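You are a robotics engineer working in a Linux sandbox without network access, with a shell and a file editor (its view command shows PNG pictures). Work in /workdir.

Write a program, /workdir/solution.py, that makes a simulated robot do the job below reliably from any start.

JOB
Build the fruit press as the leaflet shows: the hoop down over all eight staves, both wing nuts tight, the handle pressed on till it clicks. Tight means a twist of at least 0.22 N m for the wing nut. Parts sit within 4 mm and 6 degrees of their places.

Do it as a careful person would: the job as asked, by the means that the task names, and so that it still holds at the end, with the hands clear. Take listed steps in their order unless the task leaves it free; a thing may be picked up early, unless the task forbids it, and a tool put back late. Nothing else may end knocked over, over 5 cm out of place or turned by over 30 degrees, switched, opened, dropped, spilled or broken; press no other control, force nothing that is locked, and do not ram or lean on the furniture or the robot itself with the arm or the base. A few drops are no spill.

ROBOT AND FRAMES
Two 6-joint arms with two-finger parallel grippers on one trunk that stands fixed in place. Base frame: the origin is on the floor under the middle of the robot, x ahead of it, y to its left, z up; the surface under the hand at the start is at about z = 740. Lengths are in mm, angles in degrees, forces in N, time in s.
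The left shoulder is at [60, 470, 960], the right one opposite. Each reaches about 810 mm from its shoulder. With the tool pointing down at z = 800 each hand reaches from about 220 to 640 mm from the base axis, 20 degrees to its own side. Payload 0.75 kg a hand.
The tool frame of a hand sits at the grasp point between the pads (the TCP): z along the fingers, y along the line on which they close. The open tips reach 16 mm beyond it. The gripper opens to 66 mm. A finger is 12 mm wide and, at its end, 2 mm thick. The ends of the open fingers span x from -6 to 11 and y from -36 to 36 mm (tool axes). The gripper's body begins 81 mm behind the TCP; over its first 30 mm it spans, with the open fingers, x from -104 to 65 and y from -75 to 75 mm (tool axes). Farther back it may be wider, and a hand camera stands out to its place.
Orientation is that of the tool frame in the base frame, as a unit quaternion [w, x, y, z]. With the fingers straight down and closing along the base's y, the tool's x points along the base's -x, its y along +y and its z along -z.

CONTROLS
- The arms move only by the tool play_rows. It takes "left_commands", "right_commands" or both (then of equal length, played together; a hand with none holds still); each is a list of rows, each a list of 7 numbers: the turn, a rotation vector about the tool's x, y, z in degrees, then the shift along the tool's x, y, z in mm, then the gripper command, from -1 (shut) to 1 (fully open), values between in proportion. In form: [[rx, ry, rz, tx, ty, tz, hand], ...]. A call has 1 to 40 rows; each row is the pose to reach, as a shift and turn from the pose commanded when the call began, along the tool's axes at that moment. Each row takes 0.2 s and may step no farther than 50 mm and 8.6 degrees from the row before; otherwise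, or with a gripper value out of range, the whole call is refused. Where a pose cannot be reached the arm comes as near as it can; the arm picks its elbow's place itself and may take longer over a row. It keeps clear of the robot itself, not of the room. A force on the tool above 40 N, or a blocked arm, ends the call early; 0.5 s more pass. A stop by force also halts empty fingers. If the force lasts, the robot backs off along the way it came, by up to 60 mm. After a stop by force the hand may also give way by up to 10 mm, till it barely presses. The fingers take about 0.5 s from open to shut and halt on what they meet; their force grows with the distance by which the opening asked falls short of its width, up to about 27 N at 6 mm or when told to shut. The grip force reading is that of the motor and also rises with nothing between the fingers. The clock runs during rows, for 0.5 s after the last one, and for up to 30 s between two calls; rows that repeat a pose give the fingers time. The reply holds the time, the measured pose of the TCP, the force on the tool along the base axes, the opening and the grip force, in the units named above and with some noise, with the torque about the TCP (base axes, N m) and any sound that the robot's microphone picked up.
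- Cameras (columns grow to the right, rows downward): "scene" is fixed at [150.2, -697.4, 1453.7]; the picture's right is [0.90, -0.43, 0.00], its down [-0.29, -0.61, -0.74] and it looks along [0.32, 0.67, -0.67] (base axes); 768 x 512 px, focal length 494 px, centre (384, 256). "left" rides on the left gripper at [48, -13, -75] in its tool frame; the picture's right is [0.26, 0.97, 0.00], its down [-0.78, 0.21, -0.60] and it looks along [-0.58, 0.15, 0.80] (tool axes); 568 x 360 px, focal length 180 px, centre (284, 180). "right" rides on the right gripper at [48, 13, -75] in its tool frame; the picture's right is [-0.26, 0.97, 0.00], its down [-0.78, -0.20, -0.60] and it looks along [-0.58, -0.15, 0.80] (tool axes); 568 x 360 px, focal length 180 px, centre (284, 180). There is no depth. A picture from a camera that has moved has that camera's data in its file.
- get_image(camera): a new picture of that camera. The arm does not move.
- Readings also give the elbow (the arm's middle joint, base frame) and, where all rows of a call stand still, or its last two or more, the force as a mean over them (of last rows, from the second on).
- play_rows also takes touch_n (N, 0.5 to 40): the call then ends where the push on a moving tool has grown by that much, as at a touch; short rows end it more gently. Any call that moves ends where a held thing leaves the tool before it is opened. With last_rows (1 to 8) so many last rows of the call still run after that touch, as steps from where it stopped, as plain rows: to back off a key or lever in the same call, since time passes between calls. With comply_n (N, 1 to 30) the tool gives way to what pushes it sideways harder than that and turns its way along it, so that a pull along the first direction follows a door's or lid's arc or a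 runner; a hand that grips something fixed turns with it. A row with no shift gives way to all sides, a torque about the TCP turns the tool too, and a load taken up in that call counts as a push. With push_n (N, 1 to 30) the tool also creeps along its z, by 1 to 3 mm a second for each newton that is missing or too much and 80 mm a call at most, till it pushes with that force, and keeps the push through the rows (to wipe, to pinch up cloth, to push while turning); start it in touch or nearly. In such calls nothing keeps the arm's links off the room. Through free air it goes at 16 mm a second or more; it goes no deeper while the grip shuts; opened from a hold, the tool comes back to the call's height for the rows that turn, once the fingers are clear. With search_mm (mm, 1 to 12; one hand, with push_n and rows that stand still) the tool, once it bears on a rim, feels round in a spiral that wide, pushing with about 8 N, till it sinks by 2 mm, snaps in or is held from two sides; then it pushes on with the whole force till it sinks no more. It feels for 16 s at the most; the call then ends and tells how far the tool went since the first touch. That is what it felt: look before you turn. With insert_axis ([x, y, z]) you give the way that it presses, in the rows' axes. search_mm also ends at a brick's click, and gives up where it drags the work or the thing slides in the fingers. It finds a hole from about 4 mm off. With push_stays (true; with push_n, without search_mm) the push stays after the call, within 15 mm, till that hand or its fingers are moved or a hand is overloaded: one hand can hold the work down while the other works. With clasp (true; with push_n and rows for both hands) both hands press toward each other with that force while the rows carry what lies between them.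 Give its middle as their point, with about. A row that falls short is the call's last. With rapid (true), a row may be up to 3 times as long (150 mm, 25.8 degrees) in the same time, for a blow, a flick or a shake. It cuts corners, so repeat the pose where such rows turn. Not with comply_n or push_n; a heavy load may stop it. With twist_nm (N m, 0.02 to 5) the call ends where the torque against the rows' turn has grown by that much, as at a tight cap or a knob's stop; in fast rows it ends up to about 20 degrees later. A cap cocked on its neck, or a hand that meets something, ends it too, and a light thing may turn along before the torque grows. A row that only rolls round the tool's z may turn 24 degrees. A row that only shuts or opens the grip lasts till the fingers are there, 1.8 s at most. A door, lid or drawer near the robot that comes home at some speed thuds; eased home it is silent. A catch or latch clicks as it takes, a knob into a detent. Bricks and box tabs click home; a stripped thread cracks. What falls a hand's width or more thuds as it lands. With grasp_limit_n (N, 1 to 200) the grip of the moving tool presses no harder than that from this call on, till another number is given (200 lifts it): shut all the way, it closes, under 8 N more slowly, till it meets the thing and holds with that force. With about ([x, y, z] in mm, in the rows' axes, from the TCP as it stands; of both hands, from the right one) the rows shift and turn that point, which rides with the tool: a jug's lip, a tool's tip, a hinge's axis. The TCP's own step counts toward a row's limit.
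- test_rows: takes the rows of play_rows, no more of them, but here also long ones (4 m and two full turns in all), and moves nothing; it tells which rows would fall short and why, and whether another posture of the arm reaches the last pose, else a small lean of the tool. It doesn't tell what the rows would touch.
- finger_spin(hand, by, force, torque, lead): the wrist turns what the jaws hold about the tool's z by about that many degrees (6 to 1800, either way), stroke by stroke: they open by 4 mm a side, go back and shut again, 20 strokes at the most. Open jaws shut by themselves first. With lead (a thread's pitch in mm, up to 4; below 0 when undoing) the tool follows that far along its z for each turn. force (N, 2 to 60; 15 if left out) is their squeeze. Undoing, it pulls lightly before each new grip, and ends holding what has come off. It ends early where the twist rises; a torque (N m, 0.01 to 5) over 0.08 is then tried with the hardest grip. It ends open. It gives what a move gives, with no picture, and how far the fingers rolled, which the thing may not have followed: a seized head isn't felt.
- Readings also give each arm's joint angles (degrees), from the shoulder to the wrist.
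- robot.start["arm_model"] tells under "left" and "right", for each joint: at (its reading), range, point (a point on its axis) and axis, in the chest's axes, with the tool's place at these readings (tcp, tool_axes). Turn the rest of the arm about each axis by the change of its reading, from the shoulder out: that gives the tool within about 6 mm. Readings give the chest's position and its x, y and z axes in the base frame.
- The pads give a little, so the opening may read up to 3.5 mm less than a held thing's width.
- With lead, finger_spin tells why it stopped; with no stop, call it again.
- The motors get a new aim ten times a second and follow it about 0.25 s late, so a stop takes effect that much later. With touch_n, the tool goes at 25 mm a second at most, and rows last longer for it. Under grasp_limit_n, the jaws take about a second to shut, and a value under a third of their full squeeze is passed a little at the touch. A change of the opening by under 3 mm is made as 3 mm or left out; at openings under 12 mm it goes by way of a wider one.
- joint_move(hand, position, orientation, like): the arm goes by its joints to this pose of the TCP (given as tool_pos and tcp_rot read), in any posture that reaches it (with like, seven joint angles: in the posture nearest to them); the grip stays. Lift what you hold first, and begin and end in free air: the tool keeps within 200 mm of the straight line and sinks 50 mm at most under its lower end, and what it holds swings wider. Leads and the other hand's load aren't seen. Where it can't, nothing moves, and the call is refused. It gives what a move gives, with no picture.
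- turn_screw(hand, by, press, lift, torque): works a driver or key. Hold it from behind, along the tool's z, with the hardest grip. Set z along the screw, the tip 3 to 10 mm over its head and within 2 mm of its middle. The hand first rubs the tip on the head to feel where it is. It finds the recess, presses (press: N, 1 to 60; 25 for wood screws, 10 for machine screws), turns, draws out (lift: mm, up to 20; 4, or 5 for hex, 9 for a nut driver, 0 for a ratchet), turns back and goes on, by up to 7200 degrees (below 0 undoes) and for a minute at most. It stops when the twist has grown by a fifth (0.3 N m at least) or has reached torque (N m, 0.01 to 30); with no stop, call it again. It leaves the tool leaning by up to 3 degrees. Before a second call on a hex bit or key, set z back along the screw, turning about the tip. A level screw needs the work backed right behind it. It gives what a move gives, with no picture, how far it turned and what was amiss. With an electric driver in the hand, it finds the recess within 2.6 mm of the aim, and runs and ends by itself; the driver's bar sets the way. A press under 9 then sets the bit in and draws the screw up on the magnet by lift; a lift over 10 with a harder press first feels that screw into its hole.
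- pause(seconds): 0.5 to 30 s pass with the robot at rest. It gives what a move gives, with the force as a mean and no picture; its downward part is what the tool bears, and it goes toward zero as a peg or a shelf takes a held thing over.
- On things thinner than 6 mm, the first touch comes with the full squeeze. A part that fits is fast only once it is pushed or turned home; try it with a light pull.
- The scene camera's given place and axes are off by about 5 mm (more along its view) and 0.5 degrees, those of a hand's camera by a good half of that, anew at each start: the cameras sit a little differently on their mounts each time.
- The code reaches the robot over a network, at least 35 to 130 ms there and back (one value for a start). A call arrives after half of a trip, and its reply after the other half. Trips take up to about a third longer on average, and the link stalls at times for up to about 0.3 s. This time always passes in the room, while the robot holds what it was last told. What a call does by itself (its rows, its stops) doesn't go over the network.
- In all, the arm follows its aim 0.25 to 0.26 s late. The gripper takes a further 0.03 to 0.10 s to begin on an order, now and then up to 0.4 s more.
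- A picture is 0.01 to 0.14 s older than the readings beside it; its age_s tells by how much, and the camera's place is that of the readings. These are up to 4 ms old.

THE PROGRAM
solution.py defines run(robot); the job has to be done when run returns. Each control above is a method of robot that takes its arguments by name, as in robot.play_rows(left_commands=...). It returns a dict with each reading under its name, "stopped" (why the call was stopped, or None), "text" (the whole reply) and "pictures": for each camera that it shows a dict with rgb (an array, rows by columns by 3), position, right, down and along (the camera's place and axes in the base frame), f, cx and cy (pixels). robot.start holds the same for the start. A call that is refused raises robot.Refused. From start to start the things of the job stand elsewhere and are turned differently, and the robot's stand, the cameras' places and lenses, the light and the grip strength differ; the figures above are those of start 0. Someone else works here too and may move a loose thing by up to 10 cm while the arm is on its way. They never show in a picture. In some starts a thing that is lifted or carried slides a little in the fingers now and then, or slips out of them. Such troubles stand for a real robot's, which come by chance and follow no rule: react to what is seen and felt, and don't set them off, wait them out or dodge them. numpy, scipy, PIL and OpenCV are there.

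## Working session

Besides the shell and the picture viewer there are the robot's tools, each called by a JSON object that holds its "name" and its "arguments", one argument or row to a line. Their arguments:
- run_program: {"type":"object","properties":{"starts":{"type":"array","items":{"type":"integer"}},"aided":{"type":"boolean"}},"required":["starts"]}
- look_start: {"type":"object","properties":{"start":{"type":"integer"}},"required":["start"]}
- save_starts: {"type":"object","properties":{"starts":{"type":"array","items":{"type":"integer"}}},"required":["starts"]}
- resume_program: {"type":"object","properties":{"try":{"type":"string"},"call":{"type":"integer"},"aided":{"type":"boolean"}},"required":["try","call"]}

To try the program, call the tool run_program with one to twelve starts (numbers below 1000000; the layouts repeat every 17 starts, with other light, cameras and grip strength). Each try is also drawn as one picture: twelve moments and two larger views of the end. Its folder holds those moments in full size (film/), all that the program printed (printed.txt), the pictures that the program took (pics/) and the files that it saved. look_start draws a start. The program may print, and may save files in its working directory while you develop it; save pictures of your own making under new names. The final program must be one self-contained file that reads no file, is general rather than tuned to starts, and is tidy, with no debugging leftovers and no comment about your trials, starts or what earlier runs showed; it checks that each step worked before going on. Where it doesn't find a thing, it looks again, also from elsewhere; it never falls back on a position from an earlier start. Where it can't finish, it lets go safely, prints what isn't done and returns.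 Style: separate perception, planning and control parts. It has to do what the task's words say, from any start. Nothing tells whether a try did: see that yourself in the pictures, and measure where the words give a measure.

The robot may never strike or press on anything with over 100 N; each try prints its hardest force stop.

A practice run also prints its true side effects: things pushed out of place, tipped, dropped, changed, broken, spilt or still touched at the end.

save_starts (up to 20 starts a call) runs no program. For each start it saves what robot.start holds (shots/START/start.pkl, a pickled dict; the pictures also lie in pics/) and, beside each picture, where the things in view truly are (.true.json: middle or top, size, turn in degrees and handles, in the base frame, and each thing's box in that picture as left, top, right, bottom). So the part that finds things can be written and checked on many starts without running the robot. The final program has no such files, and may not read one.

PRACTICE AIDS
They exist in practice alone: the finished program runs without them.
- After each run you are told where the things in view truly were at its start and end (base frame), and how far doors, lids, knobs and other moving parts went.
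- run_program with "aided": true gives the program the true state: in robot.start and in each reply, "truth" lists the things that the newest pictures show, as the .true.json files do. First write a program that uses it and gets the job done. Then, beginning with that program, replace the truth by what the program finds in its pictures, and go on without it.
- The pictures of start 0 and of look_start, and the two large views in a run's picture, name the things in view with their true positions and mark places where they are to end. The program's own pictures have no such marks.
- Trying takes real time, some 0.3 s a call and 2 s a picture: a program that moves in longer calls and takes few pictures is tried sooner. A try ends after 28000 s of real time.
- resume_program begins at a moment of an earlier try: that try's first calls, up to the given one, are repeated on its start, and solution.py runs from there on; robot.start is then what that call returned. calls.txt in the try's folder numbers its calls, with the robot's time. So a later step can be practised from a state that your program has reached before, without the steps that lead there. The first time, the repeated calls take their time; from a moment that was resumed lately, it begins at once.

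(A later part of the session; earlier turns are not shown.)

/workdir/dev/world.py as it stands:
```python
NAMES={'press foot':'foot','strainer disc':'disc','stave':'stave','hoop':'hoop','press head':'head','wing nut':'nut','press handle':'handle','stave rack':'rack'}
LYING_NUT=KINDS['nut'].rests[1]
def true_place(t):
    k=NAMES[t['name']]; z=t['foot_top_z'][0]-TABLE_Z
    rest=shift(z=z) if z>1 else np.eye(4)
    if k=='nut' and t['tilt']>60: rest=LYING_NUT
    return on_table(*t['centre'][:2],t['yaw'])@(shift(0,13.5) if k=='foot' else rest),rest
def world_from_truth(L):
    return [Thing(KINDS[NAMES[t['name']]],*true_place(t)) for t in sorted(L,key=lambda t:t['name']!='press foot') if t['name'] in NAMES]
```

```bash
cd /workdir; cat src/h_control.py src/j_job.py
```

```text
# =============================================================================
# Control: the arms, the grippers and the cameras
# =============================================================================

class Trouble(Exception):
    """A step did not go as it should."""


class Stopped(Trouble):
    """A move ended early."""


class Misplaced(Trouble):
    """A thing does not lie as the plan took it to."""


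class Unfinished(Exception):
    """The job cannot be carried on."""


class OutOfReach(Unfinished):
    """No hand can bring a thing where it should go."""


def tool_of(reply, hand):
    w, x, y, z = reply[hand + "_tcp_rot"]
    return pose(Rotation.from_quat([x, y, z, w]).as_matrix(), reply[hand + "_tool_pos"])


def true_tool(hand, joints, errors):
    """Where the tool is at these readings, given the errors of the joints, the stand and the tool."""
    return shift(*errors[6:9]) @ forward(hand, joints + errors[:6]) @ shift(*errors[9:])


def lag_of(joints, way):
    """How far the aims lead the joints by weight and friction when these move up (1) or down (-1)."""
    load = 0.0025 * (1.2 * UPPER_ARM * math.sin(math.radians(joints[1] + CRANK))
                     + 0.7 * FOREARM * math.sin(math.radians(joints[1] + joints[2])))
    return np.array([0, -0.3 - load, -0.35, 0, -0.15, 0]) + way * np.array([0.12, 0.85 * max(load - 0.3, 0.1), 0.25, 0, 0, 0.1])


class Arm:
    """One arm.  Poses are true ones, as far as the errors of its readings are known."""

    def __init__(self, robot, hand):
        self.robot, self.hand = robot, hand
        self.errors, self.trim, self.way = np.zeros(12), np.zeros(6), np.zeros(6)
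        self.read(robot.start)
        self.aim = self.wanted = self.joints
        self.opening, self.load, self.adrift, self.heard = 66.0, None, False, ""
        self.grasp = self.held = self.mount = self.given_mount = None

    @property
    def tool(self):
        return true_tool(self.hand, self.joints, self.errors)

    @property
    def solid(self):
        """The gripper with what it holds."""
        blocks = gripper_blocks(self.hand, self.gap if self.load else self.opening)
        return Solid(blocks + [(placed(self.held, block), 0.0) for block in (self.load.shape.boxes if self.load else ())])

    @property
    def rolled(self):
        """The aim of the last joint, counted about the tool's z."""
        return SENSE[self.hand] * self.aim[5]

    @property
    def touching(self):
        return self.force[2] > 7.5

    @property
    def gave_way(self):
        """Whether the arm is far from its aim and yet does not strain toward it: the robot has dropped the aim."""
        lag = norm((forward(self.hand, self.aim - lag_of(self.aim, 0)) - forward(self.hand, self.joints))[:3, 3])
        return lag > 35 and norm(self.force) < 0.2 * (lag - 15)

    def joints_for(self, tool):
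        return inverse(self.hand, shift(*-self.errors[6:9]) @ tool @ shift(*-self.errors[9:])) - self.errors[:6]

    def lead_for(self, force):
        """How far the aims have to lead the joints for the fingertips to push with this force."""
        return jacobian(self.hand, self.joints, FINGERTIP)[:3].T @ force / STIFFNESS

    def read(self, reply):
        self.reply, self.joints = reply, inverse(self.hand, tool_of(reply, self.hand))
        self.gap = max(reply[self.hand + "_finger_gap"], 0.0)
        self.force = np.array(reply[self.hand + "_contact_force"])
        self.torque = reply[self.hand + "_wrist_torque"][2]

    def call(self, name, **arguments):
        try:
            self.read(getattr(self.robot, name)(**arguments))
        except self.robot.Refused as refusal:
            raise Trouble(f"{name} was refused: {refusal}") from refusal
        self.heard += str(self.reply.get("heard", ""))
        return self.reply

    def jump(self, joints):
        """Goes to a posture by the robot's own joint move, after which its aim is known exactly."""
        tool = forward(self.hand, joints)
        x, y, z, w = Rotation.from_matrix(tool[:3, :3]).as_quat().tolist()
        self.call("joint_move", hand=self.hand, position=tool[:3, 3].tolist(), orientation=[w, x, y, z],
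                  like=list(self.reply[self.hand + "_joint angles"]))
        self.aim, self.wanted, self.trim, self.adrift = joints, self.joints, np.zeros(6), False

    def play(self, aims, **options):
        """Runs through the aims, one a row."""
        while aims:
            start, rows = inv(forward(self.hand, self.aim)), []
            for aim in aims[:40]:
                change = twist(start @ forward(self.hand, aim))
                if rows and norm(change[3:]) > 172:
                    break
                rows.append([*change[3:].tolist(), *change[:3].tolist(), self.opening / 33.0 - 1])
            reply = self.call("play_rows", **{self.hand + "_commands": rows}, **options)
            self.aim, aims = aims[len(rows) - 1], aims[len(rows):]
            if reply["stopped"] or "out of reach" in reply["text"] or self.gave_way:
                self.aim, self.wanted, self.trim, self.adrift = self.joints, self.joints, np.zeros(6), True
                raise Stopped(reply["stopped"] or "the arm fell short of a pose")

    def follow(self, postures, stride=36.0, **options):
        """Runs through the postures on straight lines of the joints."""
        aims, last = [], self.aim
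        for posture in np.clip(postures, *AIM_RANGE.T):
            for count in itertools.count(1):
                leg = [last + (posture - last) * k / count for k in range(count + 1)]
                tools = [forward(self.hand, joints) for joints in leg]
                steps = np.array([twist(inv(a) @ b) for a, b in zip(tools, tools[1:])])
                if norm(steps[:, :3], axis=1).max() < stride and norm(steps[:, 3:], axis=1).max() < 8.2:
                    break
            aims, last = aims + leg[1:], posture
        self.play(aims, **options)

    def glide(self, postures):
        """Runs through postures at speed."""
        self.trim = 0.5 * self.trim
        legs = zip([self.joints] + postures, postures)
        self.follow([end + self.trim + lag_of(end, np.sign(end - start)) for start, end in legs])
        self.way = np.sign(postures[-1] - ([self.joints] + postures)[-2])
        self.wanted = postures[-1]
        self.trim += 0.4 * (self.wanted - self.joints)

    def step(self, target, gain=0.6, stride=12.0, **options):
        """Goes straight to a pose; the aim leads by the joints' friction and by what they have lagged so far."""
        start = true_tool(self.hand, self.wanted, self.errors)
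        count = int(norm(target[:3, 3] - start[:3, 3]) / 25) + 1
        line = [self.joints_for(between(start, target, k / count)) for k in range(count + 1)]
        way = np.where(np.abs(line[-1] - self.joints) > 0.12, np.sign(line[-1] - self.joints), self.way)
        line = line if (way != self.way)[:3].any() and norm(target[:3, 3] - start[:3, 3]) > 6 else line[1:]
        self.follow([joints + self.trim + lag_of(joints, way) for joints in line], stride, **options)
        self.wanted, self.way = line[-1], way
        self.trim = np.clip(self.trim + gain * (self.wanted - self.joints), -MOST_TRIM, MOST_TRIM)

    def haul(self, target, force):
        """Goes slowly to a pose against a force.  The aim must not lead too far, or the arm counts as blocked."""
        inward = unit((SHOULDER[self.hand] - target[:3, 3]) * (1, 1, 0))
        across = np.cross(UP, inward) * (force @ np.cross(UP, inward))
        self.wanted = self.joints_for(target)
        for share in np.linspace(0, 1, 11):
            aim = self.wanted + self.lead_for(force - share * across) + lag_of(self.wanted, np.array([0, 1, 0, 0, 0, 0]))
            if norm((forward(self.hand, aim) - forward(self.hand, self.joints))[:3, 3]) < MOST_LAG:
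                break
        self.follow([aim], stride=5)

    def miss(self, target, points=(FINGERTIP,)):
        """How far the worst of some points of the tool is from its place."""
        return max(apply(self.tool, points) - apply(target, points), key=norm)

    def settle(self, target, points=(FINGERTIP,), across=1.0, upward=2.0, tries=5):
        """Steps to a pose till some points of the tool are as near to their places as asked, or it touches."""
        for _ in range(tries):
            self.step(target)
            miss = self.miss(target, points)
            if self.touching or norm(miss[:2]) < across and abs(miss[2]) < upward:
                break
        if norm(miss) > 18:
            self.adrift = True
            raise Trouble("the hand does not get to its place")

    def probe(self, start, target):
        """Goes from one pose to another by small steps, or till it touches."""
        count = int(norm((target - start)[:3, 3]) / 3.6) + 1
        for k in range(count):
            self.step(between(start, target, (k + 1) / count), gain=0.5)
            if self.touching:
                break

    def ease(self):
        """Aims where the arm is, so that it neither creeps nor presses."""
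        self.wanted, self.trim, self.way = self.joints, np.zeros(6), np.zeros(6)
        self.follow([self.joints + lag_of(self.joints, self.way)])

    def grip(self, opening, **options):
        self.opening = float(np.clip(opening, 0, 66))
        self.play([self.aim] * 2, **options)
        return self.gap

    def roll(self, angle, stride, **options):
        """Turns the last joint alone."""
        count = math.ceil(abs(angle - self.rolled) / stride)
        self.play([np.r_[self.aim[:5], last] for last in np.linspace(self.aim[5], SENSE[self.hand] * angle, count + 1)[1:]],
                  **options)
        self.wanted = np.r_[self.wanted[:5], self.aim[5]]

    def lift(self, height):
        tool = self.tool
        for step in (8, 18):
            self.step(shift(z=step) @ tool, stride=6)
        self.settle(shift(z=height) @ tool, across=8, upward=5, tries=3)

    def lower(self, tool, depth, points):
        """Goes down from a pose till it is that much lower, or firmly meets something."""
        for height in np.linspace(0, -depth, int(depth / 3.6) + 2)[1:]:
            target = shift(z=height) @ tool
            self.step(target, gain=0.5)
            if self.force[2] > 13 or self.miss(target, points)[2] > 6:
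                return
        if self.miss(target, points)[2] > 2:
            self.step(target, gain=0.5)

    def release(self, opening):
        """Opens the fingers and draws them straight back."""
        self.ease()
        self.grip(opening)
        self.load, tool = None, self.tool
        self.step(tool @ shift(z=-22))
        self.step(tool @ shift(z=-55), stride=30)

    def withdraw(self):
        """Gets a little clear of the work: upward with a load, backward without."""
        self.ease()
        for length in (40, 20):
            tool = shift(z=length) @ self.tool if self.load else self.tool @ shift(z=-length)
            if reachable(self.hand, tool):
                self.step(tool)
                break
        self.regain()

    def regain(self):
        """After a stop the robot's aim is known only roughly; in free air this makes it exact again."""
        if self.adrift:
            self.jump(self.joints + lag_of(self.joints, 0))

    def look(self):
        reply = self.robot.get_image(camera=self.hand)
        picture, self.heard = reply["pictures"][self.hand], self.heard + str(reply.get("heard", ""))
        self.joints = inverse(self.hand, camera_of(picture) @ inv(self.given_mount))
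        view = View(picture, self.tool @ self.mount, self.tool, self.gap)
        view.hand, view.joints = self.hand, self.joints
        return view

    def find_mount(self):
        """Finds where the camera truly sits, from the fingers in its first picture."""
        view, tool = View(self.robot.start["pictures"][self.hand]), tool_of(self.robot.start, self.hand)
        self.given_mount = inv(tool) @ view.camera
        fit = Fit([view], jaws_shape(self.gap), tool, spread(tool, (2.5, 2.5, 4), 0.3, view.camera),
                  blurs=(10, 7, 5, 3, 2, 1, 1))
        self.mount = inv(fit.place) @ view.camera
        return fit.support


STIFFNESS = np.array([1.35, 3.5, 2.8, 0.6, 0.8, 0.3])
AIM_RANGE = np.array([[-70, 110], [-75, 69.7], [CRANK + 6, 170], [-130, 130], [5, 125.5], [-174, 174]])
MOST_LAG = 74.0
MOST_TRIM = np.array([1.2, 2.2, 2.2, 2.5, 2.0, 2.0])


# =============================================================================
# The job's steps
# =============================================================================

class Job:
    """The steps of the leaflet, after those that bring the work within reach."""

    def __init__(self, robot):
        self.hands = Hands(robot)
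        self.steps = [(self.find_parts, "finding the parts"), (self.lay_out_nuts, "laying out the nuts"),
                      (self.draw_foot, "drawing the foot near"), (self.fit_disc, "the strainer disc"),
                      (self.fit_staves, "the staves"), (self.fit_hoop, "the hoop"), (self.fit_head, "the head"),
                      (self.fit_nuts, "the wing nuts"), (self.fit_handle, "the handle")]

    def one(self, name):
        return self.hands.all(name)[0]

    def run(self):
        try:
            while self.steps:
                self.persist(self.steps[0][0])
                self.steps.pop(0)
            print("The press is built.")
        except Unfinished as reason:
            print(f"Stopped, because {reason}. Not done: {', '.join(name for _, name in self.steps)}.")
        for arm in self.hands.arms.values():
            try:
                if arm.load:
                    self.hands.let_go(arm)
                self.hands.park(arm)
            except Trouble as trouble:
                print(f"The {arm.hand} hand stays where it is: {trouble}.")

    def persist(self, step):
        for _ in range(4):
            try:
                return step()
            except Trouble as trouble:
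                print(f"Trying again: {trouble}.")
                self.hands.recover()
        raise Unfinished("a step failed four times")

    def find_parts(self):
        hands, middle = self.hands, np.array([480.0, 0.0, TABLE_Z + 130])
        for arm in hands.arms.values():
            arm.find_mount()
            arm.jump(inverse(arm.hand, parked(arm.hand)))
        hands.things, views = [], hands.survey()
        for doubts in ({"shifts": 5.0, "turns": 3.0}, {}):
            foot = find(KINDS["foot"], views, [], **doubts)
            errors = foot and calibrate(views, foot)
        if not errors:
            raise Trouble("the foot is not seen well enough")
        for hand in HANDS:
            hands.arms[hand].errors = errors[hand]
        hands.things, hands.front = [foot], table_front(views)
        for name in ("rack", "head", "hoop", "handle", "nut", "nut", "disc"):
            thing = find(KINDS[name], views, hands.things) or hands.search(KINDS[name], hands.things, middle, views)
            hands.things.append(thing)
            for slot in slots(thing) if name == "rack" else ():
                hands.things.append(Thing(KINDS["stave"], slot[0].place))
                hands.things[-1].put(slot[0].place, thing, slot[0].entry)
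        for thing in hands.things:
            thing.doubt = 2.0 if thing.seat else 6.0

    def put_aside(self, thing, sides, path):
        """Stands a thing off the foot's path, where one of these hands can take it; tells whether that could be done."""
        hands = self.hands
        places = [berth for hand in sides for group in handy_places(
            thing, hand, hands.others(thing), hands.front, UPRIGHT, swept(path)) for berth in group]
        try:
            hands.bring(thing, places)
        except OutOfReach:
            return False
        return True

    def lay_out_nuts(self):
        """Stands one nut up on either side, while things can still be handed across the middle of the table."""
        path = [(*spot, yaw) for y in (-60, 40) for yaw in (60, 90, 120)
                for spot in np.linspace(planar(self.one("foot").place)[:2], (STATION[0], y), 5)]
        for hand, nut in zip(HANDS, sorted(self.hands.all("nut"), key=lambda nut: -nut.centre[1])):
            self.put_aside(nut, [hand], path)

    def draw_foot(self):
        """Draws the foot to where both its posts can be reached from above."""
        hands, foot, rack = self.hands, self.one("foot"), self.one("rack")
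        fixed = [rack, *hands.all("stave")]
        for _ in range(10):
            plan = plan_draw(foot, fixed, hands.others(foot, *fixed), nearest_hand(rack.centre), hands.front)
            if not plan:
                return
            stance, path, in_the_way = plan
            for thing in in_the_way:
                sides = [nearest_hand(thing.centre)] if thing.name == "nut" else HANDS
                if not self.put_aside(thing, sides, [*path, STATION]):
                    fixed.append(thing)
            if not in_the_way:
                hands.draw(foot, stance, path)

    def fit_disc(self):
        disc = self.one("disc")
        self.hands.bring(disc, berths(disc.kind, self.one("foot"), shift(z=FLOOR_Z), WALL_TOP - FLOOR_Z))

    def fit_staves(self):
        """Fills every other pocket first, the far ones before the near ones."""
        hands, foot = self.hands, self.one("foot")
        shoulder = SHOULDER[nearest_hand(self.one("rack").centre)]
        ring = pockets(foot)
        for k in sorted(range(8), key=lambda k: (k % 2, -norm(ring[k][0].place[:3, 3] - shoulder))):
            def effort(stave):
                holds = all_holds(stave.kind)
                cost = plan_transfer(stave, ring[k], list, hands.others(stave), holds, holds, np.inf)[0]
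                return min(cost, 100) - norm(stave.centre - shoulder) / 40

            if not any(ring[k][0].holds(stave) for stave in hands.all("stave")):
                loose = [stave for stave in hands.all("stave") if stave.seat is not foot]
                hands.bring(min(loose, key=effort), ring[k])

    def fit_hoop(self):
        foot = self.one("foot")
        self.hands.bring(self.one("hoop"), [Berth(foot, rot_z(22.5) @ same @ shift(z=HOOP_Z), 15) for same in turns(8)])

    def fit_head(self):
        """Holds the head so that the hand's camera sees both posts."""
        head = self.one("head")
        posts = berths(head.kind, self.one("foot"), shift(z=SHOULDER_Z - BAR_LOW), POST_TOP - SHOULDER_Z)
        self.hands.bring(head, posts, {(hand, grasp): cost for (hand, grasp), cost in all_holds(head.kind).items()
                                       if grasp.name == "along" and 0 <= grasp.lean <= 30})

    def fit_nuts(self):
        hands, foot = self.hands, self.one("foot")
        upright = next(grasp for grasp in KINDS["nut"].grasps if grasp.lean == 0)
        for x in (POST_X, -POST_X):
            post = [Berth(foot, shift(x, 0, POST_TOP - 5) @ same, 5) for same in turns(18)]
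            hand = nearest_hand(post[0].place[:3, 3])
            nut = min(hands.all("nut"), key=lambda nut: (not post[0].holds(nut), nut.seat is foot,
                                                         norm(nut.centre - SHOULDER[hand])))
            if not post[0].holds(nut):
                hands.bring(nut, post, {(hand, upright): 0.0})
            if not nut.fast:
                hands.travel(hands.arms[hand], outward(hand, nut.place[:3, 3] + 45 * UP, roll=-75))
                hands.screw(hands.arms[hand], nut, self.one("head"))

    def fit_handle(self):
        hands, handle, head = self.hands, self.one("handle"), self.one("head")
        if handle.seat is not head:
            for arm in hands.arms.values():
                arm.heard = ""
            hands.bring(handle, berths(handle.kind, head, shift(z=PEG_TOP - 14), 14))
        if not hands.clicked:
            hands.press(handle)


def run(robot):
    Job(robot).run()
```

```bash
cd /workdir; cat src/i_hands.py
```

```text
class Hands:
    """Takes and leaves things with either arm, and keeps track of where they are."""

    def __init__(self, robot):
        self.arms = {hand: Arm(robot, hand) for hand in HANDS}
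        self.things, self.front = [], 270.0

    def all(self, name):
        return [thing for thing in self.things if thing.name == name]

    def others(self, *things):
        return [item for item in self.things if item not in things]

    def riders(self, thing):
        """All that sits on a thing."""
        return [rider for item in self.things if item.seat is thing for rider in [item, *self.riders(item)]]

    def relocate(self, thing, place, doubt):
        change = place @ inv(thing.place)
        for item in [thing, *self.riders(thing)]:
            item.place = change @ item.place
        thing.doubt = doubt

    def observe(self, view, thing, arm, **doubts):
        """Corrects a thing's place from a view, if that shows it; to bear out its place takes less than to move it."""
        fit, rest = track_resting(view, thing, nearby(thing, self.others(arm.load)), **doubts)
        moved = norm(apply(fit.place, thing.shape.centre) - thing.centre) > 3 or thing.doubt > 2
        shown = fit.shows(thing.kind.faint if moved else 0.3)
        if shown:
            thing.rest = rest
            self.relocate(thing, fit.place, 1.5)
        return shown

    def park(self, arm):
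        if norm(twist(inv(arm.tool) @ parked(arm.hand))) > 40:
            self.go(arm, parked(arm.hand))

    def travel(self, arm, target):
        self.park(self.arms[other(arm.hand)])
        self.go(arm, target)

    def go(self, arm, target):
        arm.regain()
        start, goal, cloud = inverse(arm.hand, arm.tool), inverse(arm.hand, target), cloud_of(self.others(arm.load))
        for widening in (0.12, 0.04, 0.0):
            route = plan_route(arm.hand, start, goal, arm.solid, cloud, widening)
            if route:
                return arm.glide([arm.joints_for(forward(arm.hand, joints)) for joints in route])
        raise Trouble("there is no clear way")

    def views_from(self, hand, tools):
        for tool in tools:
            self.travel(self.arms[hand], tool)
            yield self.arms[hand].look()

    def survey(self):
        return [view for hand in HANDS for view in self.views_from(hand, survey_poses(hand))]

    def views_round(self, hand, spot):
        return self.views_from(hand, lookouts(hand, spot, cloud_of(self.others(self.arms[hand].load))))

    def search(self, kind, known, spot, views):
        """Looks for a part near a spot, then all over the table."""
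        for hand in sorted(HANDS, key=lambda hand: norm(spot - SHOULDER[hand])):
            views += self.views_round(hand, spot)
            found = views and find(kind, views, known)
            if found:
                return found
        found = find(kind, views + self.survey(), known)
        if not found:
            raise Unfinished(f"the {kind.name} is nowhere to be seen")
        return found

    def refind(self, thing):
        """Looks for a lost thing: where it was, in the berths that it may have dropped into, and on the table."""
        spot = np.array([*thing.centre[:2], TABLE_Z + 0.6 * thing.shape.vertices[:, 2].max()])
        known, hand = self.others(thing, *self.riders(thing)), nearest_hand(spot)
        views = list(self.views_round(hand, spot))
        hunches = [(confirm(twin, views, known), twin) for twin in thing.hunches()]
        support, found = max(hunches, key=lambda pair: pair[0])
        if support < 0.55:
            found = self.search(thing.kind, known, spot, views)
        same = min(thing.kind.symmetry, key=lambda same: norm(turn_of(inv(found.place @ same) @ thing.place)))
        self.relocate(thing, found.place @ same, 2.0 if found.seat else 5.0)
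        thing.rest, thing.seat, thing.entry, thing.lost = found.rest @ same, found.seat, found.entry, False

    def approach(self, thing, stance):
        """Brings the open fingers round a thing, looking at it on the way."""
        arm, grasp = self.arms[stance.hand], stance.grasp
        same = min(thing.kind.symmetry, key=lambda same: norm(turn_of(inv(thing.place @ same) @ stance.place)))
        thing.place, thing.rest = thing.place @ same, thing.rest @ same

        def tool_at(back):
            return thing.place @ grasp.approach @ shift(z=-back)

        arm.opening = stance.opening
        self.travel(arm, tool_at(55))
        for back in (55, 25):
            if back < 55:
                arm.settle(tool_at(back), across=2.5, upward=5, tries=2)
            view = arm.look()
            seat_shown = not thing.seat or self.observe(view, thing.seat, arm)
            if not self.observe(view, thing, arm):
                for item in [thing] if seat_shown else [thing, thing.seat]:
                    item.lost = True
                raise Trouble(f"the {thing.name} is not where it was")
            change = twist(inv(stance.place @ grasp.approach) @ tool_at(0))
            if norm(change[:3]) > 20 or norm(change[3:]) > 14:
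                raise Misplaced(f"the {thing.name} lies otherwise than it seemed")
        arm.settle(tool_at(10), across=2.0, upward=4, tries=3)
        arm.probe(tool_at(10), tool_at(0))
        if not arm.touching:
            arm.settle(tool_at(0), across=1.5, upward=1.5, tries=4)
        if norm(arm.miss(tool_at(0))) > 4.5:
            thing.doubt = 6.0
            raise Trouble(f"the fingers do not get round the {thing.name}")

    def grasp(self, thing, stance):
        arm, grasp = self.arms[stance.hand], stance.grasp
        self.approach(thing, stance)
        arm.ease()
        if not -4.5 < arm.grip(0) - grasp.width < 4:
            thing.doubt = 8.0
            arm.release(stance.opening)
            raise Trouble(f"the fingers did not get the {thing.name}")
        arm.load, arm.grasp = thing, grasp
        arm.held = inv(grasp.tool) if grasp.skew else inv(arm.tool) @ thing.place

    def take(self, thing, stance):
        arm = self.arms[stance.hand]
        self.grasp(thing, stance)
        thing.seat, thing.entry, thing.berths = None, 0.0, [stance.berth]
        arm.lift(stance.berth.lift)

    def sight(self, arm, view, slacks):
        """Finds how the held thing sits in the fingers, as it may have slid."""
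        arm.load.place = view.tool @ arm.held
        fit = track_held(view, arm.load, arm.held, nearby(arm.load, self.things), slacks)
        if fit.shows(0.36):
            arm.held = inv(view.tool) @ fit.place

    def inspect(self, arm, goal):
        """Looks at the held thing here, and again where it stands out well on the way to a goal."""
        view = arm.look()
        self.sight(arm, view, (1, 3))
        self.travel(arm, plain_pose(view, arm.load, arm.held, goal @ inv(arm.held), arm.solid,
                                    self.others(arm.load), self.front))
        self.sight(arm, arm.look(), (1, 3))

    def aim(self, arm, base):
        """Looks at the base that the held thing is to go on, and at that thing; tells whether the base shows."""
        view = arm.look()
        rest = copy.copy(view)
        rest.hidden = view.hidden | view.covered([(arm.load.shape, view.tool @ arm.held)], 3)
        shown = base is None or self.observe(rest, base, arm)
        self.sight(arm, view, (0.12, 1, 3))
        return shown

    def enter(self, arm, stance, nudge):
        """Lowers the held thing till it stands or the base guides it; tells whether it got so far."""
        berth, lips = stance.berth, arm.load.kind.lips

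        def place_at(height):
            return shift(z=height) @ berth.place @ nudge @ stance.tilt

        self.inspect(arm, place_at(berth.lift))
        if norm(twist(inv(arm.tool @ arm.held) @ place_at(berth.lift))) > 15:
            self.travel(arm, place_at(berth.lift) @ inv(arm.held))
        shown = False
        for height, across in ((9, 1.5), (4, 0.9)):
            shown |= self.aim(arm, berth.base)
            arm.settle(place_at(berth.entry + height) @ inv(arm.held), apply(arm.held, lips), across, 2.5, 4)
        if not shown:
            berth.base.lost = True
            raise Trouble(f"the {berth.base.name} is not where it was")
        if not berth.entry:
            arm.probe(place_at(4) @ inv(arm.held), place_at(-7) @ inv(arm.held))
            return True
        arm.lower(place_at(berth.entry + 4) @ inv(arm.held), berth.entry + 5, apply(arm.held, lips))
        self.aim(arm, berth.base)
        misses = apply(arm.tool @ arm.held, lips) - apply(berth.place, lips)
        return misses[:, 2].max() < max(0.55 * berth.entry, 3.2) and norm(misses[:, :2], axis=1).max() < 5

    def leave(self, stance):
        """Sets the held thing down at a berth and lets go; where it does not go in, tries again a little to one side."""
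        arm, berth = self.arms[stance.hand], stance.berth
        thing = arm.load
        thing.berths.append(berth)
        twists = [rot_z(0.8), rot_z(-0.8)] if len(thing.kind.lips) > 1 else []
        for nudge in [UPRIGHT, UPRIGHT, *twists, *(shift(*side[:2, 0] * 1.5) for side in turns(4))]:
            if self.enter(arm, stance, nudge):
                thing.put(berth.place, berth.base, berth.entry)
                arm.release(stance.opening)
                return self.check(arm, thing)
            arm.ease()
            arm.lift(max(20, berth.lift - (arm.tool @ arm.held - berth.place)[2, 3]))
        raise Trouble(f"the {thing.name} does not go in")

    def check(self, arm, thing):
        """Makes sure by sight that a thing sits where it was left."""
        askew = []
        for view in itertools.chain([arm.look()], self.views_round(arm.hand, thing.centre)):
            if thing.seat:
                self.observe(view, thing.seat, arm)
            else:
                thing.doubt = max(thing.doubt, 4.0)
            fit, rest = track_resting(view, thing, nearby(thing, self.things), shifts=2.5, turns=2.0)
            if fit.shows(thing.kind.faint) and not thing.seat:
                thing.rest = rest
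                self.relocate(thing, fit.place, 2.0)
                return self.relocate(thing, thing.levelled(), 2.0)
            if fit.shows(thing.kind.faint) and sits_alike(thing, fit.place):
                return None
            if fit.shows(thing.kind.faint + 0.1):
                askew.append(fit)
            if len(askew) > 1:
                break
        if askew:
            thing.put(max(askew, key=lambda fit: fit.support).place, None, thing.entry)
        thing.lost = not askew
        raise Trouble(f"the {thing.name} does not sit as it should")

    def stops(self, thing):
        """Berths at which a thing may wait on its way, in groups."""
        if thing.name == "stave":
            return [group for group in pockets(*self.all("foot")) + slots(*self.all("rack"))
                    if not any(group[0].holds(stave) for stave in self.all("stave"))]
        return [group for hand in HANDS for rest in thing.kind.rests[:2]
                for group in handy_places(thing, hand, self.others(thing), self.front, rest)]

    def bring(self, thing, targets, last_holds=None):
        """Brings a thing to one of some berths, by way of stops where no one grasp serves both ends."""
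        holds = all_holds(thing.kind)
        last_holds, content = last_holds or holds, 14.0
        for _ in range(10):
            _, start, end = plan_transfer(thing, targets, lambda: self.stops(thing), self.others(thing),
                                          last_holds, holds, content)
            if not start:
                raise OutOfReach(f"the {thing.name} cannot be brought to its place")
            try:
                self.take(thing, start)
                self.leave(end)
                if end.berth in targets:
                    return
                content += 15
            except Trouble as trouble:
                print(f"Trying again: {trouble}.")
                for costs in () if thing.lost or isinstance(trouble, Misplaced) else (holds, last_holds):
                    for hand, grasp in costs:
                        costs[hand, grasp] += (hand == start.hand) * ((grasp is start.grasp) + (grasp.name == start.grasp.name))
                self.recover()
        raise Unfinished(f"the {thing.name} could not be put in its place")

    def set_down(self, arm):
        """Frees a hand by leaving its thing at the nearest stop."""
        thing = arm.load
        thing.place = arm.tool @ arm.held
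        grasp = copy.copy(arm.grasp)
        grasp.tool = inv(arm.held)
        errand = Errand(thing.kind, sum(self.stops(thing), []), cloud_of(self.others(thing)), {(arm.hand, grasp): 0})
        if not errand.ends:
            raise Unfinished(f"there is no place for the {thing.name}")
        self.leave(errand.ends[0])

    def recover(self):
        """After trouble: empties the hands, draws them back, and finds what is lost."""
        for _ in range(3):
            try:
                for arm in self.arms.values():
                    if arm.load and arm.gap < 3:
                        arm.load.place, arm.load.lost, arm.load = arm.tool @ arm.held, True, None
                    if norm(arm.tool[:3, 3] - parked(arm.hand)[:3, 3]) > 40:
                        arm.withdraw()
                    if arm.load:
                        self.set_down(arm)
                for thing in self.things:
                    if thing.lost:
                        self.refind(thing)
                return
            except Trouble as trouble:
                print(f"Trying again: {trouble}.")
        raise Unfinished("the hands could not be freed")

    def let_go(self, arm):
        """The last resort: lowers what a hand holds onto whatever lies below, and opens."""
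        lowest = apply(arm.tool @ arm.held, arm.load.shape.vertices)[:, 2].min()
        arm.ease()
        arm.probe(arm.tool, shift(z=TABLE_Z - lowest - 5) @ arm.tool)
        arm.release(min(arm.gap + 20, 66))

    def draw(self, foot, stance, path):
        """Draws the foot by its rim toward the end of a path, as far as it and the hand have room."""
        arm, around = self.arms[stance.hand], cloud_of(self.others(foot))
        distances = distance_map(around)
        self.grasp(foot, stance)
        arm.load = None
        end = apply(on_table(*path[-1]) @ stance.grasp.tool, FINGERTIP)
        end[2] = apply(arm.tool, FINGERTIP)[2]
        course, pull, stalls = unit(end - apply(arm.tool, FINGERTIP)), 10.0, 0
        least_room = min(foot_room(planar(foot.place), distances) - 4, 10)
        while stalls < 5 and foot_room(planar(foot.place), distances) > least_room:
            here, tool = apply(arm.tool, FINGERTIP), foot.levelled() @ stance.grasp.tool
            way, length = unit((end - here) * (1, 1, 0)), min((end - here) @ course, 15)
            tool = shift(*np.r_[(here + way * length)[:2], end[2]] - apply(tool, FINGERTIP)) @ tool
            if length < 4 or not has_room(stance, tool @ inv(stance.grasp.tool), around, 2):
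                break
            try:
                arm.haul(tool, pull * way - np.clip(1.5 * (here[2] - end[2]), 0, 5) * UP)
            except Stopped:
                foot.doubt = 10.0
                break
            advance = (apply(arm.tool, FINGERTIP) - here) @ way
            pull += min(0.3 * (0.6 * length - advance), 35 - norm(arm.force))
            stalls += advance < 2
            self.relocate(foot, arm.tool @ arm.held, 3.0)
            self.observe(arm.look(), foot, arm, turns=2.0)
            arm.held = inv(arm.tool) @ foot.place
        arm.haul(arm.tool, np.zeros(3))
        arm.release(stance.opening)
        self.check(arm, foot)

    def straddle(self, arm, nut):
        """Turns the open hand back, then sets the half-shut fingers on either side of the nut's wings."""
        arm.grip(66)
        arm.roll(-75, 22)
        view = arm.look()
        for nut.doubt in (nut.doubt, 4.0):
            fit = track_spun(view, nut)
            if fit.shows(0.5):
                break
        nut.lost = not fit.shows(0.42)
        if nut.lost:
            raise Trouble("the nut is not on its post")
        nut.place, nut.doubt = fit.place, 0.7
        askew = wrap(heading((inv(arm.tool) @ nut.place)[:2, 0]), 180)
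        if abs(askew) > 30:
            arm.roll(arm.rolled + askew, 22)
        level = swing(arm.tool[:3, 2], -UP) @ pose(arm.tool[:3, :3])
        arm.settle(shift(*nut.place[:3, 3] + 22.5 * UP) @ level, [(0, 0, 16)], across=2, upward=2, tries=6)
        arm.grip(23)

    def stroke(self, arm, frictions):
        """Turns a straddled nut by half a turn, or till it is tight; tells whether it is."""
        with contextlib.suppress(Stopped):
            arm.roll(150, 5.7, twist_nm=0.12)
            frictions.append(arm.torque)
            return False
        wanted = np.median(frictions or [0.1]) + TIGHT
        while arm.torque < wanted and arm.rolled < 165:
            with contextlib.suppress(Stopped):
                arm.roll(arm.rolled + 1.5, 1.5)
        tight, slack = arm.torque >= wanted, arm.rolled - 14
        for _ in range(2):
            with contextlib.suppress(Stopped):
                arm.roll(slack, 3.5)
        return tight

    def screw(self, arm, nut, head):
        """Runs a nut down onto the head's bar and tightens it."""
        frictions, nut.doubt = [], 2.5
        for _ in range(24):
            self.straddle(arm, nut)
            if self.stroke(arm, frictions):
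                break
        else:
            raise Trouble("the nut does not come tight")
        arm.grip(66)
        arm.withdraw()
        view, nut.doubt = arm.look(), 2.0
        nut.place = track_spun(view, nut).place
        if self.observe(view, head, arm, shifts=2.5) and apply(inv(head.place), nut.place[:3, 3])[2] > BAR_TOP + 3.5:
            raise Trouble("the nut is stuck above the bar")
        nut.fast = True

    def press(self, handle):
        """Presses the handle home with a fingertip on either side of its hub, harder and harder till it clicks."""
        hand, local = pressing_stance(handle)
        arm, aside = self.arms[hand], 0.0

        def tool_at(height):
            return handle.place @ shift(aside, 0, height) @ local

        arm.opening = 40.0
        self.travel(arm, tool_at(25))
        for aside in (0, -2, 2, -4, 4):
            self.observe(arm.look(), handle.seat, arm, shifts=2.5)
            arm.settle(tool_at(12))
            self.observe(arm.look(), handle.seat, arm)
            arm.settle(tool_at(4))
            arm.probe(tool_at(4), tool_at(-4))
            touch = arm.tool
            with contextlib.suppress(Stopped):
                for force in range(3, 37, 3):
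                    sunk = (touch - arm.tool)[2, 3]
                    if self.clicked or sunk > 8:
                        break
                    arm.haul(shift(z=-sunk) @ touch, -force * UP)
            arm.withdraw()
            if self.clicked:
                return
        raise Trouble("the handle has not clicked")

    @property
    def clicked(self):
        return any("snap" in arm.heard for arm in self.arms.values())


TIGHT = 0.35
```

```bash
cd /workdir; cat dev/devtools.py; cat dev/ck.py dev/show.py dev/hist.py dev/dry.py; ls runs | tail -20; ls runs/040_start3 | head -20
```

```text
import pickle, time, os, glob, re
np.set_printoptions(precision=1, suppress=True, linewidth=200)
exec(open('/workdir/dev/world.py').read())
class Spy:
    """Wraps the robot: logs every call, keeps the newest truth."""
    def __init__(s, robot):
        global SPY; SPY=s
        s.r=robot; s.start=robot.start; s.Refused=robot.Refused; s.truth=robot.start.get('truth'); s.n=0; s.out=open('log.txt','w')
    def __getattr__(s, name):
        def f(**k):
            r=getattr(s.r,name)(**k); s.n+=1
            if 'truth' in r: s.truth=r['truth']
            extra=[l for l in r['text'].split('\n') if not re.match(r'(left|right)_|chest|t:|taken|(left|right) joints allow|stops so far|every row is in reach$',l)]
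            keys=[k for k in r if not re.match(r'(left|right)[_ ]|chest|t$|text|stopped|pictures|truth|taken|stops so far',k)]
            if extra or keys: log('   #',name,extra,{k:r[k] for k in keys})
            return r
        return f
def log(*a): _print(SPY.n,*[round(float(x),2) if isinstance(x,(float,np.floating)) else x for x in a],file=SPY.out,flush=True)
_print=print
def print(*a): log('!!',*a); _print(SPY.n,*a,flush=True)
def keep(view,name,**k):
    ok,png=cv2.imencode('.png',view.rgb.astype(np.uint8))
    pickle.dump(dict(png=png,camera=view.camera,tool=view.tool,gap=view.gap,f=view.f,middle=view.middle,hand=view.hand,joints=view.joints,truth=SPY.truth,**k),open(name+'.view','wb'))
def shape_name(s): return [k for k in KINDS if s in(KINDS[k].shape,KINDS[k].fitted)][0]
def tr(name,near):
    L=sorted([t for t in SPY.truth or [] if NAMES.get(t['name'])==name],key=lambda t:norm(t['centre']-near))[:1]
    return [(t['centre'],t['yaw'],t['tilt']) for t in L]
QUIET=[0]
def wrapf(owner,name,before=None,after=None,quiet=False):
    f=owner[name] if isinstance(owner,dict) else getattr(owner,name)
    def g(*a,**k):
        if before: before(*a,**k)
        QUIET[0]+=quiet
        try: r=f(*a,**k)
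        finally: QUIET[0]-=quiet
        if after: after(r,*a,**k)
        return r
    if isinstance(owner,dict): owner[name]=g
    else: setattr(owner,name,g)
G=globals()
def a_track(f,view,thing,others,*a,**k):
    if QUIET[0]: return
    log('track',thing.name,f.support,int(f.seen),'moved',apply(f.place,thing.shape.centre)-thing.centre,turn_of(f.place@inv(thing.place)))
    keep(view,f'{SPY.n:04d}_{thing.name}',kind=thing.name,prior=thing.place,rest=thing.rest,doubt=thing.doubt,place=f.place,others=[(shape_name(s),p) for s,p in others],hidden=np.packbits(view.hidden))
def a_held(f,view,thing,held,others,slacks):
    log('held',thing.name,f.support,int(f.seen),'slack',slacks[0],'lips moved',(apply(inv(view.tool)@f.place,thing.kind.lips)-apply(held,thing.kind.lips))[0],turn_of(inv(view.tool)@f.place@inv(held)),'at',apply(f.place,thing.shape.centre),tr(thing.name,thing.centre))
    keep(view,f'{SPY.n:04d}_held_{thing.name}',kind=thing.name,prior=view.tool@held,place=f.place,others=[(shape_name(s),p) for s,p in others])
def a_spun(f,view,nut,*a):
    log('spun',f.support,f.place[:3,3],heading(f.place[:2,0]),tr('nut',nut.centre)); keep(view,f'{SPY.n:04d}_spun',kind='nut',prior=nut.place,place=f.place,others=[])
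def a_find(t,kind,views,things,**k):
    log('find',kind.name,len(views),t and (t.centre,round(heading(t.place[:2,0])),round(angle_between(t.place[:3,2],UP)),tr(kind.name,t.centre)))
    for v in views:
        if not hasattr(v,'kept'): v.kept=1; keep(v,f'{v.n:04d}_look')
def a_look(v,*a): v.n=SPY.n
wrapf(G,'track',after=a_track); wrapf(G,'track_held',after=a_held); wrapf(G,'track_spun',after=a_spun); wrapf(G,'find',after=a_find,quiet=True)
wrapf(G,'calibrate',after=lambda e,*a:log('errors',e),quiet=True); wrapf(Arm,'look',after=a_look)
def a_step(r,arm,target,*a,**k):
    p=apply(arm.held,arm.load.kind.lips) if arm.load else [FINGERTIP]
    log('  step to',apply(target,p).mean(0),'miss',arm.miss(target,p),'F',arm.force,'gap',arm.gap)
wrapf(Arm,'step',after=a_step)
wrapf(Arm,'grip',after=lambda r,arm,o,**k:log('  grip',o,r))
wrapf(Arm,'roll',after=lambda r,arm,*a,**k:log('  roll',arm.rolled,SENSE[arm.hand]*arm.joints[5],'T',arm.torque,'F',arm.force,'z',apply(arm.tool,(0,0,16))))
wrapf(Arm,'haul',after=lambda r,arm,t,f:log('  haul',f,arm.force,apply(arm.tool,FINGERTIP)))
wrapf(Hands,'grasp',before=lambda H,t,s:log('== GRASP',t.name,s.hand,s.grasp.name,s.grasp.lean,s.grasp.skew,'cost',s.cost,'open',s.opening,t.centre))
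wrapf(Hands,'leave',before=lambda H,s:log('== LEAVE',s.berth.base and s.berth.base.name,'cost',s.cost,'open',s.opening,s.place[:3,3]))
def a_check(r,H,arm,t): log('== LEFT',t.name,t.centre,round(heading(t.place[:2,0])),tr(t.name,t.centre),'foot',tr('foot',t.centre))
wrapf(Hands,'check',after=a_check)
def save(J):
    H=J.hands; T=H.things
    things=[{**{k:v for k,v in t.__dict__.items() if k not in('kind','shape','seat','berths')},'seat':T.index(t.seat) if t.seat else None} for t in T]
    arms={h:{k:v for k,v in a.__dict__.items() if k not in('robot','load','grasp','reply')} for h,a in H.arms.items()}
    pickle.dump(dict(things=things,arms=arms,front=H.front,steps=len(J.steps),n=SPY.n),open(f'ckpt_{SPY.n}.pkl','wb')); log('checkpoint')
wrapf(G,'plan_transfer',before=lambda *a:(save(JOB) if SPY.n!=getattr(JOB,'saved',0) and not any(x.load for x in JOB.hands.arms.values()) else 0,setattr(JOB,'saved',SPY.n)))
wrapf(Job,'persist',before=lambda J,step:(log('===== STEP',step.__name__),J.hands.things and save(J)))
wrapf(Hands,'enter',after=lambda r,H,arm,s,n:r or log('== NOT IN',arm.load.name,apply(arm.tool@arm.held,arm.load.kind.lips)-apply(s.berth.place,arm.load.kind.lips)))
wrapf(Hands,'press',before=lambda *a:save(JOB),after=lambda r,H,t:log('pressed',t.place[:3,3],t.seat.place[:3,3],tr('handle',t.centre),tr('head',t.centre)))
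wrapf(Hands,'screw',before=lambda *a:save(JOB)); wrapf(Hands,'draw',before=lambda *a:save(JOB))
def run(robot):
    global JOB
    robot=Spy(robot)
    if robot.start.get('t',9)<1: JOB=Job(robot)
    else:
        d=pickle.load(open('/workdir/runs/'+open('/workdir/dev/resume.txt').read().strip(),'rb')); SPY.n=d['n']
        Arm.__init__=lambda s,r,h:s.__dict__.update(d['arms'][h],robot=r,load=None,grasp=None)
        JOB=Job(robot); H=JOB.hands; H.front=d['front']; JOB.steps=JOB.steps[-d['steps']:]
        H.things=[Thing(KINDS[t['name']],t['place']) for t in d['things']]
        for t,p in zip(H.things,d['things']): t.__dict__.update(p); t.seat=None if p['seat'] is None else H.things[p['seat']]
    t0=time.process_time()
    try: JOB.run()
    finally: log('cpu',time.process_time()-t0)
from calib import *
exec(open("/workdir/dev/world.py").read())
def rundir(r): return f'/workdir/runs/{r}' if os.path.isdir(f'/workdir/runs/{r}') else sorted(glob.glob(f'/workdir/runs/{r}*'))[-1]
def things_at(run,n):
    fs=[f for f in glob.glob(rundir(run)+'/ckpt_*.pkl') if int(f.split('_')[-1][:-4])<=n]
    d=pickle.load(open(max(fs,key=lambda f:int(f.split('_')[-1][:-4])),'rb'))
    T=[Thing(KINDS[t['name']],t['place']) for t in d['things']]
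    for t,p in zip(T,d['things']): t.__dict__.update(p); t.seat=None if p['seat'] is None else T[p['seat']]
    return T
def one(T,name): return [t for t in T if t.name==name][0]
def views(run,pat):
    for f in sorted(glob.glob(f'{rundir(run)}/{pat}.view')):
        v=loadview(f); v.n=int(os.path.basename(f)[:4]); v.name=os.path.basename(f)[:-5]
        if 'hidden' in v.d: v.hidden=np.unpackbits(v.d['hidden'])[:v.hidden.size].reshape(v.size)
        yield v
"""show.py run cols pattern... : overlays of saved fits"""
from calib import *
def rundir(r): return f'/workdir/runs/{r}' if os.path.isdir(f'/workdir/runs/{r}') else sorted(glob.glob(f'/workdir/runs/{r}*'))[-1]
if __name__=='__main__':
    d=rundir(sys.argv[1]); cols=int(sys.argv[2]); ims=[]
    for pat in sys.argv[3:]:
        full=pat.endswith('!'); pat=pat.rstrip('!')
        for f in sorted(glob.glob(f'{d}/{pat}*.view')):
            v=loadview(f); D=v.d
            if 'hidden' in D: v.hidden=np.unpackbits(D['hidden'])[:v.hidden.size].reshape(v.size)
            W=1500//cols
            im=draw(v,[(KINDS[D['kind']].shape,D['place'])] if 'kind' in D else [],others=[(KINDS[k].shape,p) for k,p in D.get('others',[])],maxw=(W,W*.75),pad=25,box=(0,0,v.size[1],v.size[0]) if full else None)
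            cv2.putText(im,os.path.basename(f)[:-5],(3,14),0,.5,(255,255,0),1); ims.append(im)
    tile(ims,cols)
"""hist.py run name : changes of the true places"""
from ck import *
run,name=sys.argv[1:3]; seen=[]
for f in sorted(glob.glob(f'{rundir(run)}/*.view')):
    d=pickle.load(open(f,'rb'))
    for t in d['truth'] or []:
        if NAMES.get(t['name'])==name and not any(norm(np.array(t['centre'])-c)<4 and abs(t['tilt']-k)<4 for c,k in seen):
            seen.append((np.array(t['centre']),t['tilt'])); print(os.path.basename(f),t['centre'],t['yaw'],t['tilt'])
"""Plan-only dry run: dry.py starts..."""
exec(open('calib.py').read())
exec(open('world.py').read())
FRONT={0:216,1:216,2:222,3:202,4:262,5:262,6:212,7:266,8:222}
class DryArm:
    def __init__(s,robot,h): s.hand=h; s.tool=parked(h); s.load=None; s.opening=s.gap=66
    def joints_for(s,t): return inverse(s.hand,t)
    def glide(s,r): s.tool=forward(s.hand,r[-1])
    def withdraw(s): pass
    def regain(s): pass
Arm=DryArm
OUT=[]
def take(self,t,st):
    a=self.arms[st.hand]; a.opening=st.opening; t.place=st.place; self.travel(a,st.tools[3]); a.tool=st.tools[1]; a.load=t; OUT.append(f'skew{st.grasp.skew}') if st.grasp.skew else 0; a.grasp=st.grasp; a.held=inv(st.grasp.tool); a.gap=st.grasp.width; t.seat=None; self.c=st.cost
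def leave(self,st):
    a=self.arms[st.hand]; t=a.load; self.travel(a,st.tools[1]); t.put(st.place,st.berth.base,st.berth.entry); a.load=None; a.tool=st.tools[3]; a.opening=st.opening
    OUT.append(f"{t.name[:4]}:{st.hand[0]}{st.grasp.name[0]}{st.grasp.lean}({self.c:.0f},{st.cost:.0f})"+('' if st.berth.base else f'@{t.centre[0]:.0f},{t.centre[1]:.0f}'))
def draw_(self,foot,st,path):
    a=self.arms[st.hand]; a.opening=st.opening; self.travel(a,st.tools[3]); foot.place=on_table(*path[-1]+RNG.normal(size=3)*(4,4,4)); a.tool=foot.place@st.grasp.tool@shift(z=-55); OUT.append(f'draw:{st.hand[0]}{planar(foot.place).round().astype(int).tolist()}')
Hands.take,Hands.leave,Hands.draw=take,leave,draw_
def screw(self,a,n,h): OUT.append(f'screw{stretch(a.hand,a.tool):.0f}')
Hands.screw=screw; Hands.press=lambda *a:None
_go=Hands.go
def go(self,arm,target):
    try: _go(self,arm,target)
    except Trouble:
        cl=cloud_of(self.others(arm.load)); sol=gripper_solid(arm.hand,round(arm.opening))
        print('noway',arm.hand,arm.load and arm.load.name,OUT[-1],[(T[:3,3],inverse(arm.hand,T),sol.clearance(T,cl,30),arm_clearance(arm.hand,inverse(arm.hand,T),sol,cl,30)) for T in (arm.tool,target)]); raise
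Hands.go=go
def world(s):
    W=world_from_truth(truth(s%17)); rack=[t for t in W if t.name=='rack'][0]; W=[t for t in W if t.name!='stave']
    for g in slots(rack): t=Thing(KINDS['stave'],g[0].place); t.put(g[0].place,rack,g[0].entry); W.append(t)
    return W
if __name__=='__main__':
  for s in map(int,sys.argv[1:]):
    RNG=np.random.default_rng(s); J=Job(None); J.hands.things=world(s); J.hands.front=FRONT.get(s%17,240); J.steps.pop(0); OUT.clear(); t0=time.time(); J.run()
    print(s,' '.join(OUT),round(time.time()-t0),flush=True)
036_start1
036_start10
036_start13
036_start2
036_start3
037_start1
038_start1
039_start1
040_start0
040_start10
040_start11
040_start13
040_start2
040_start3
040_start4
040_start5
040_start6
040_start7
040_start8
040_start9
0004_look.view
0006_look.view
0008_look.view
0010_look.view
0012_look.view
0014_look.view
0017_look.view
0019_look.view
0021_look.view
0023_look.view
0025_look.view
0027_look.view
0030_nut.view
0033_nut.view
0037_look.view
0039_look.view
0041_look.view
0041_nut.view
0043_look.view
0045_look.view
```

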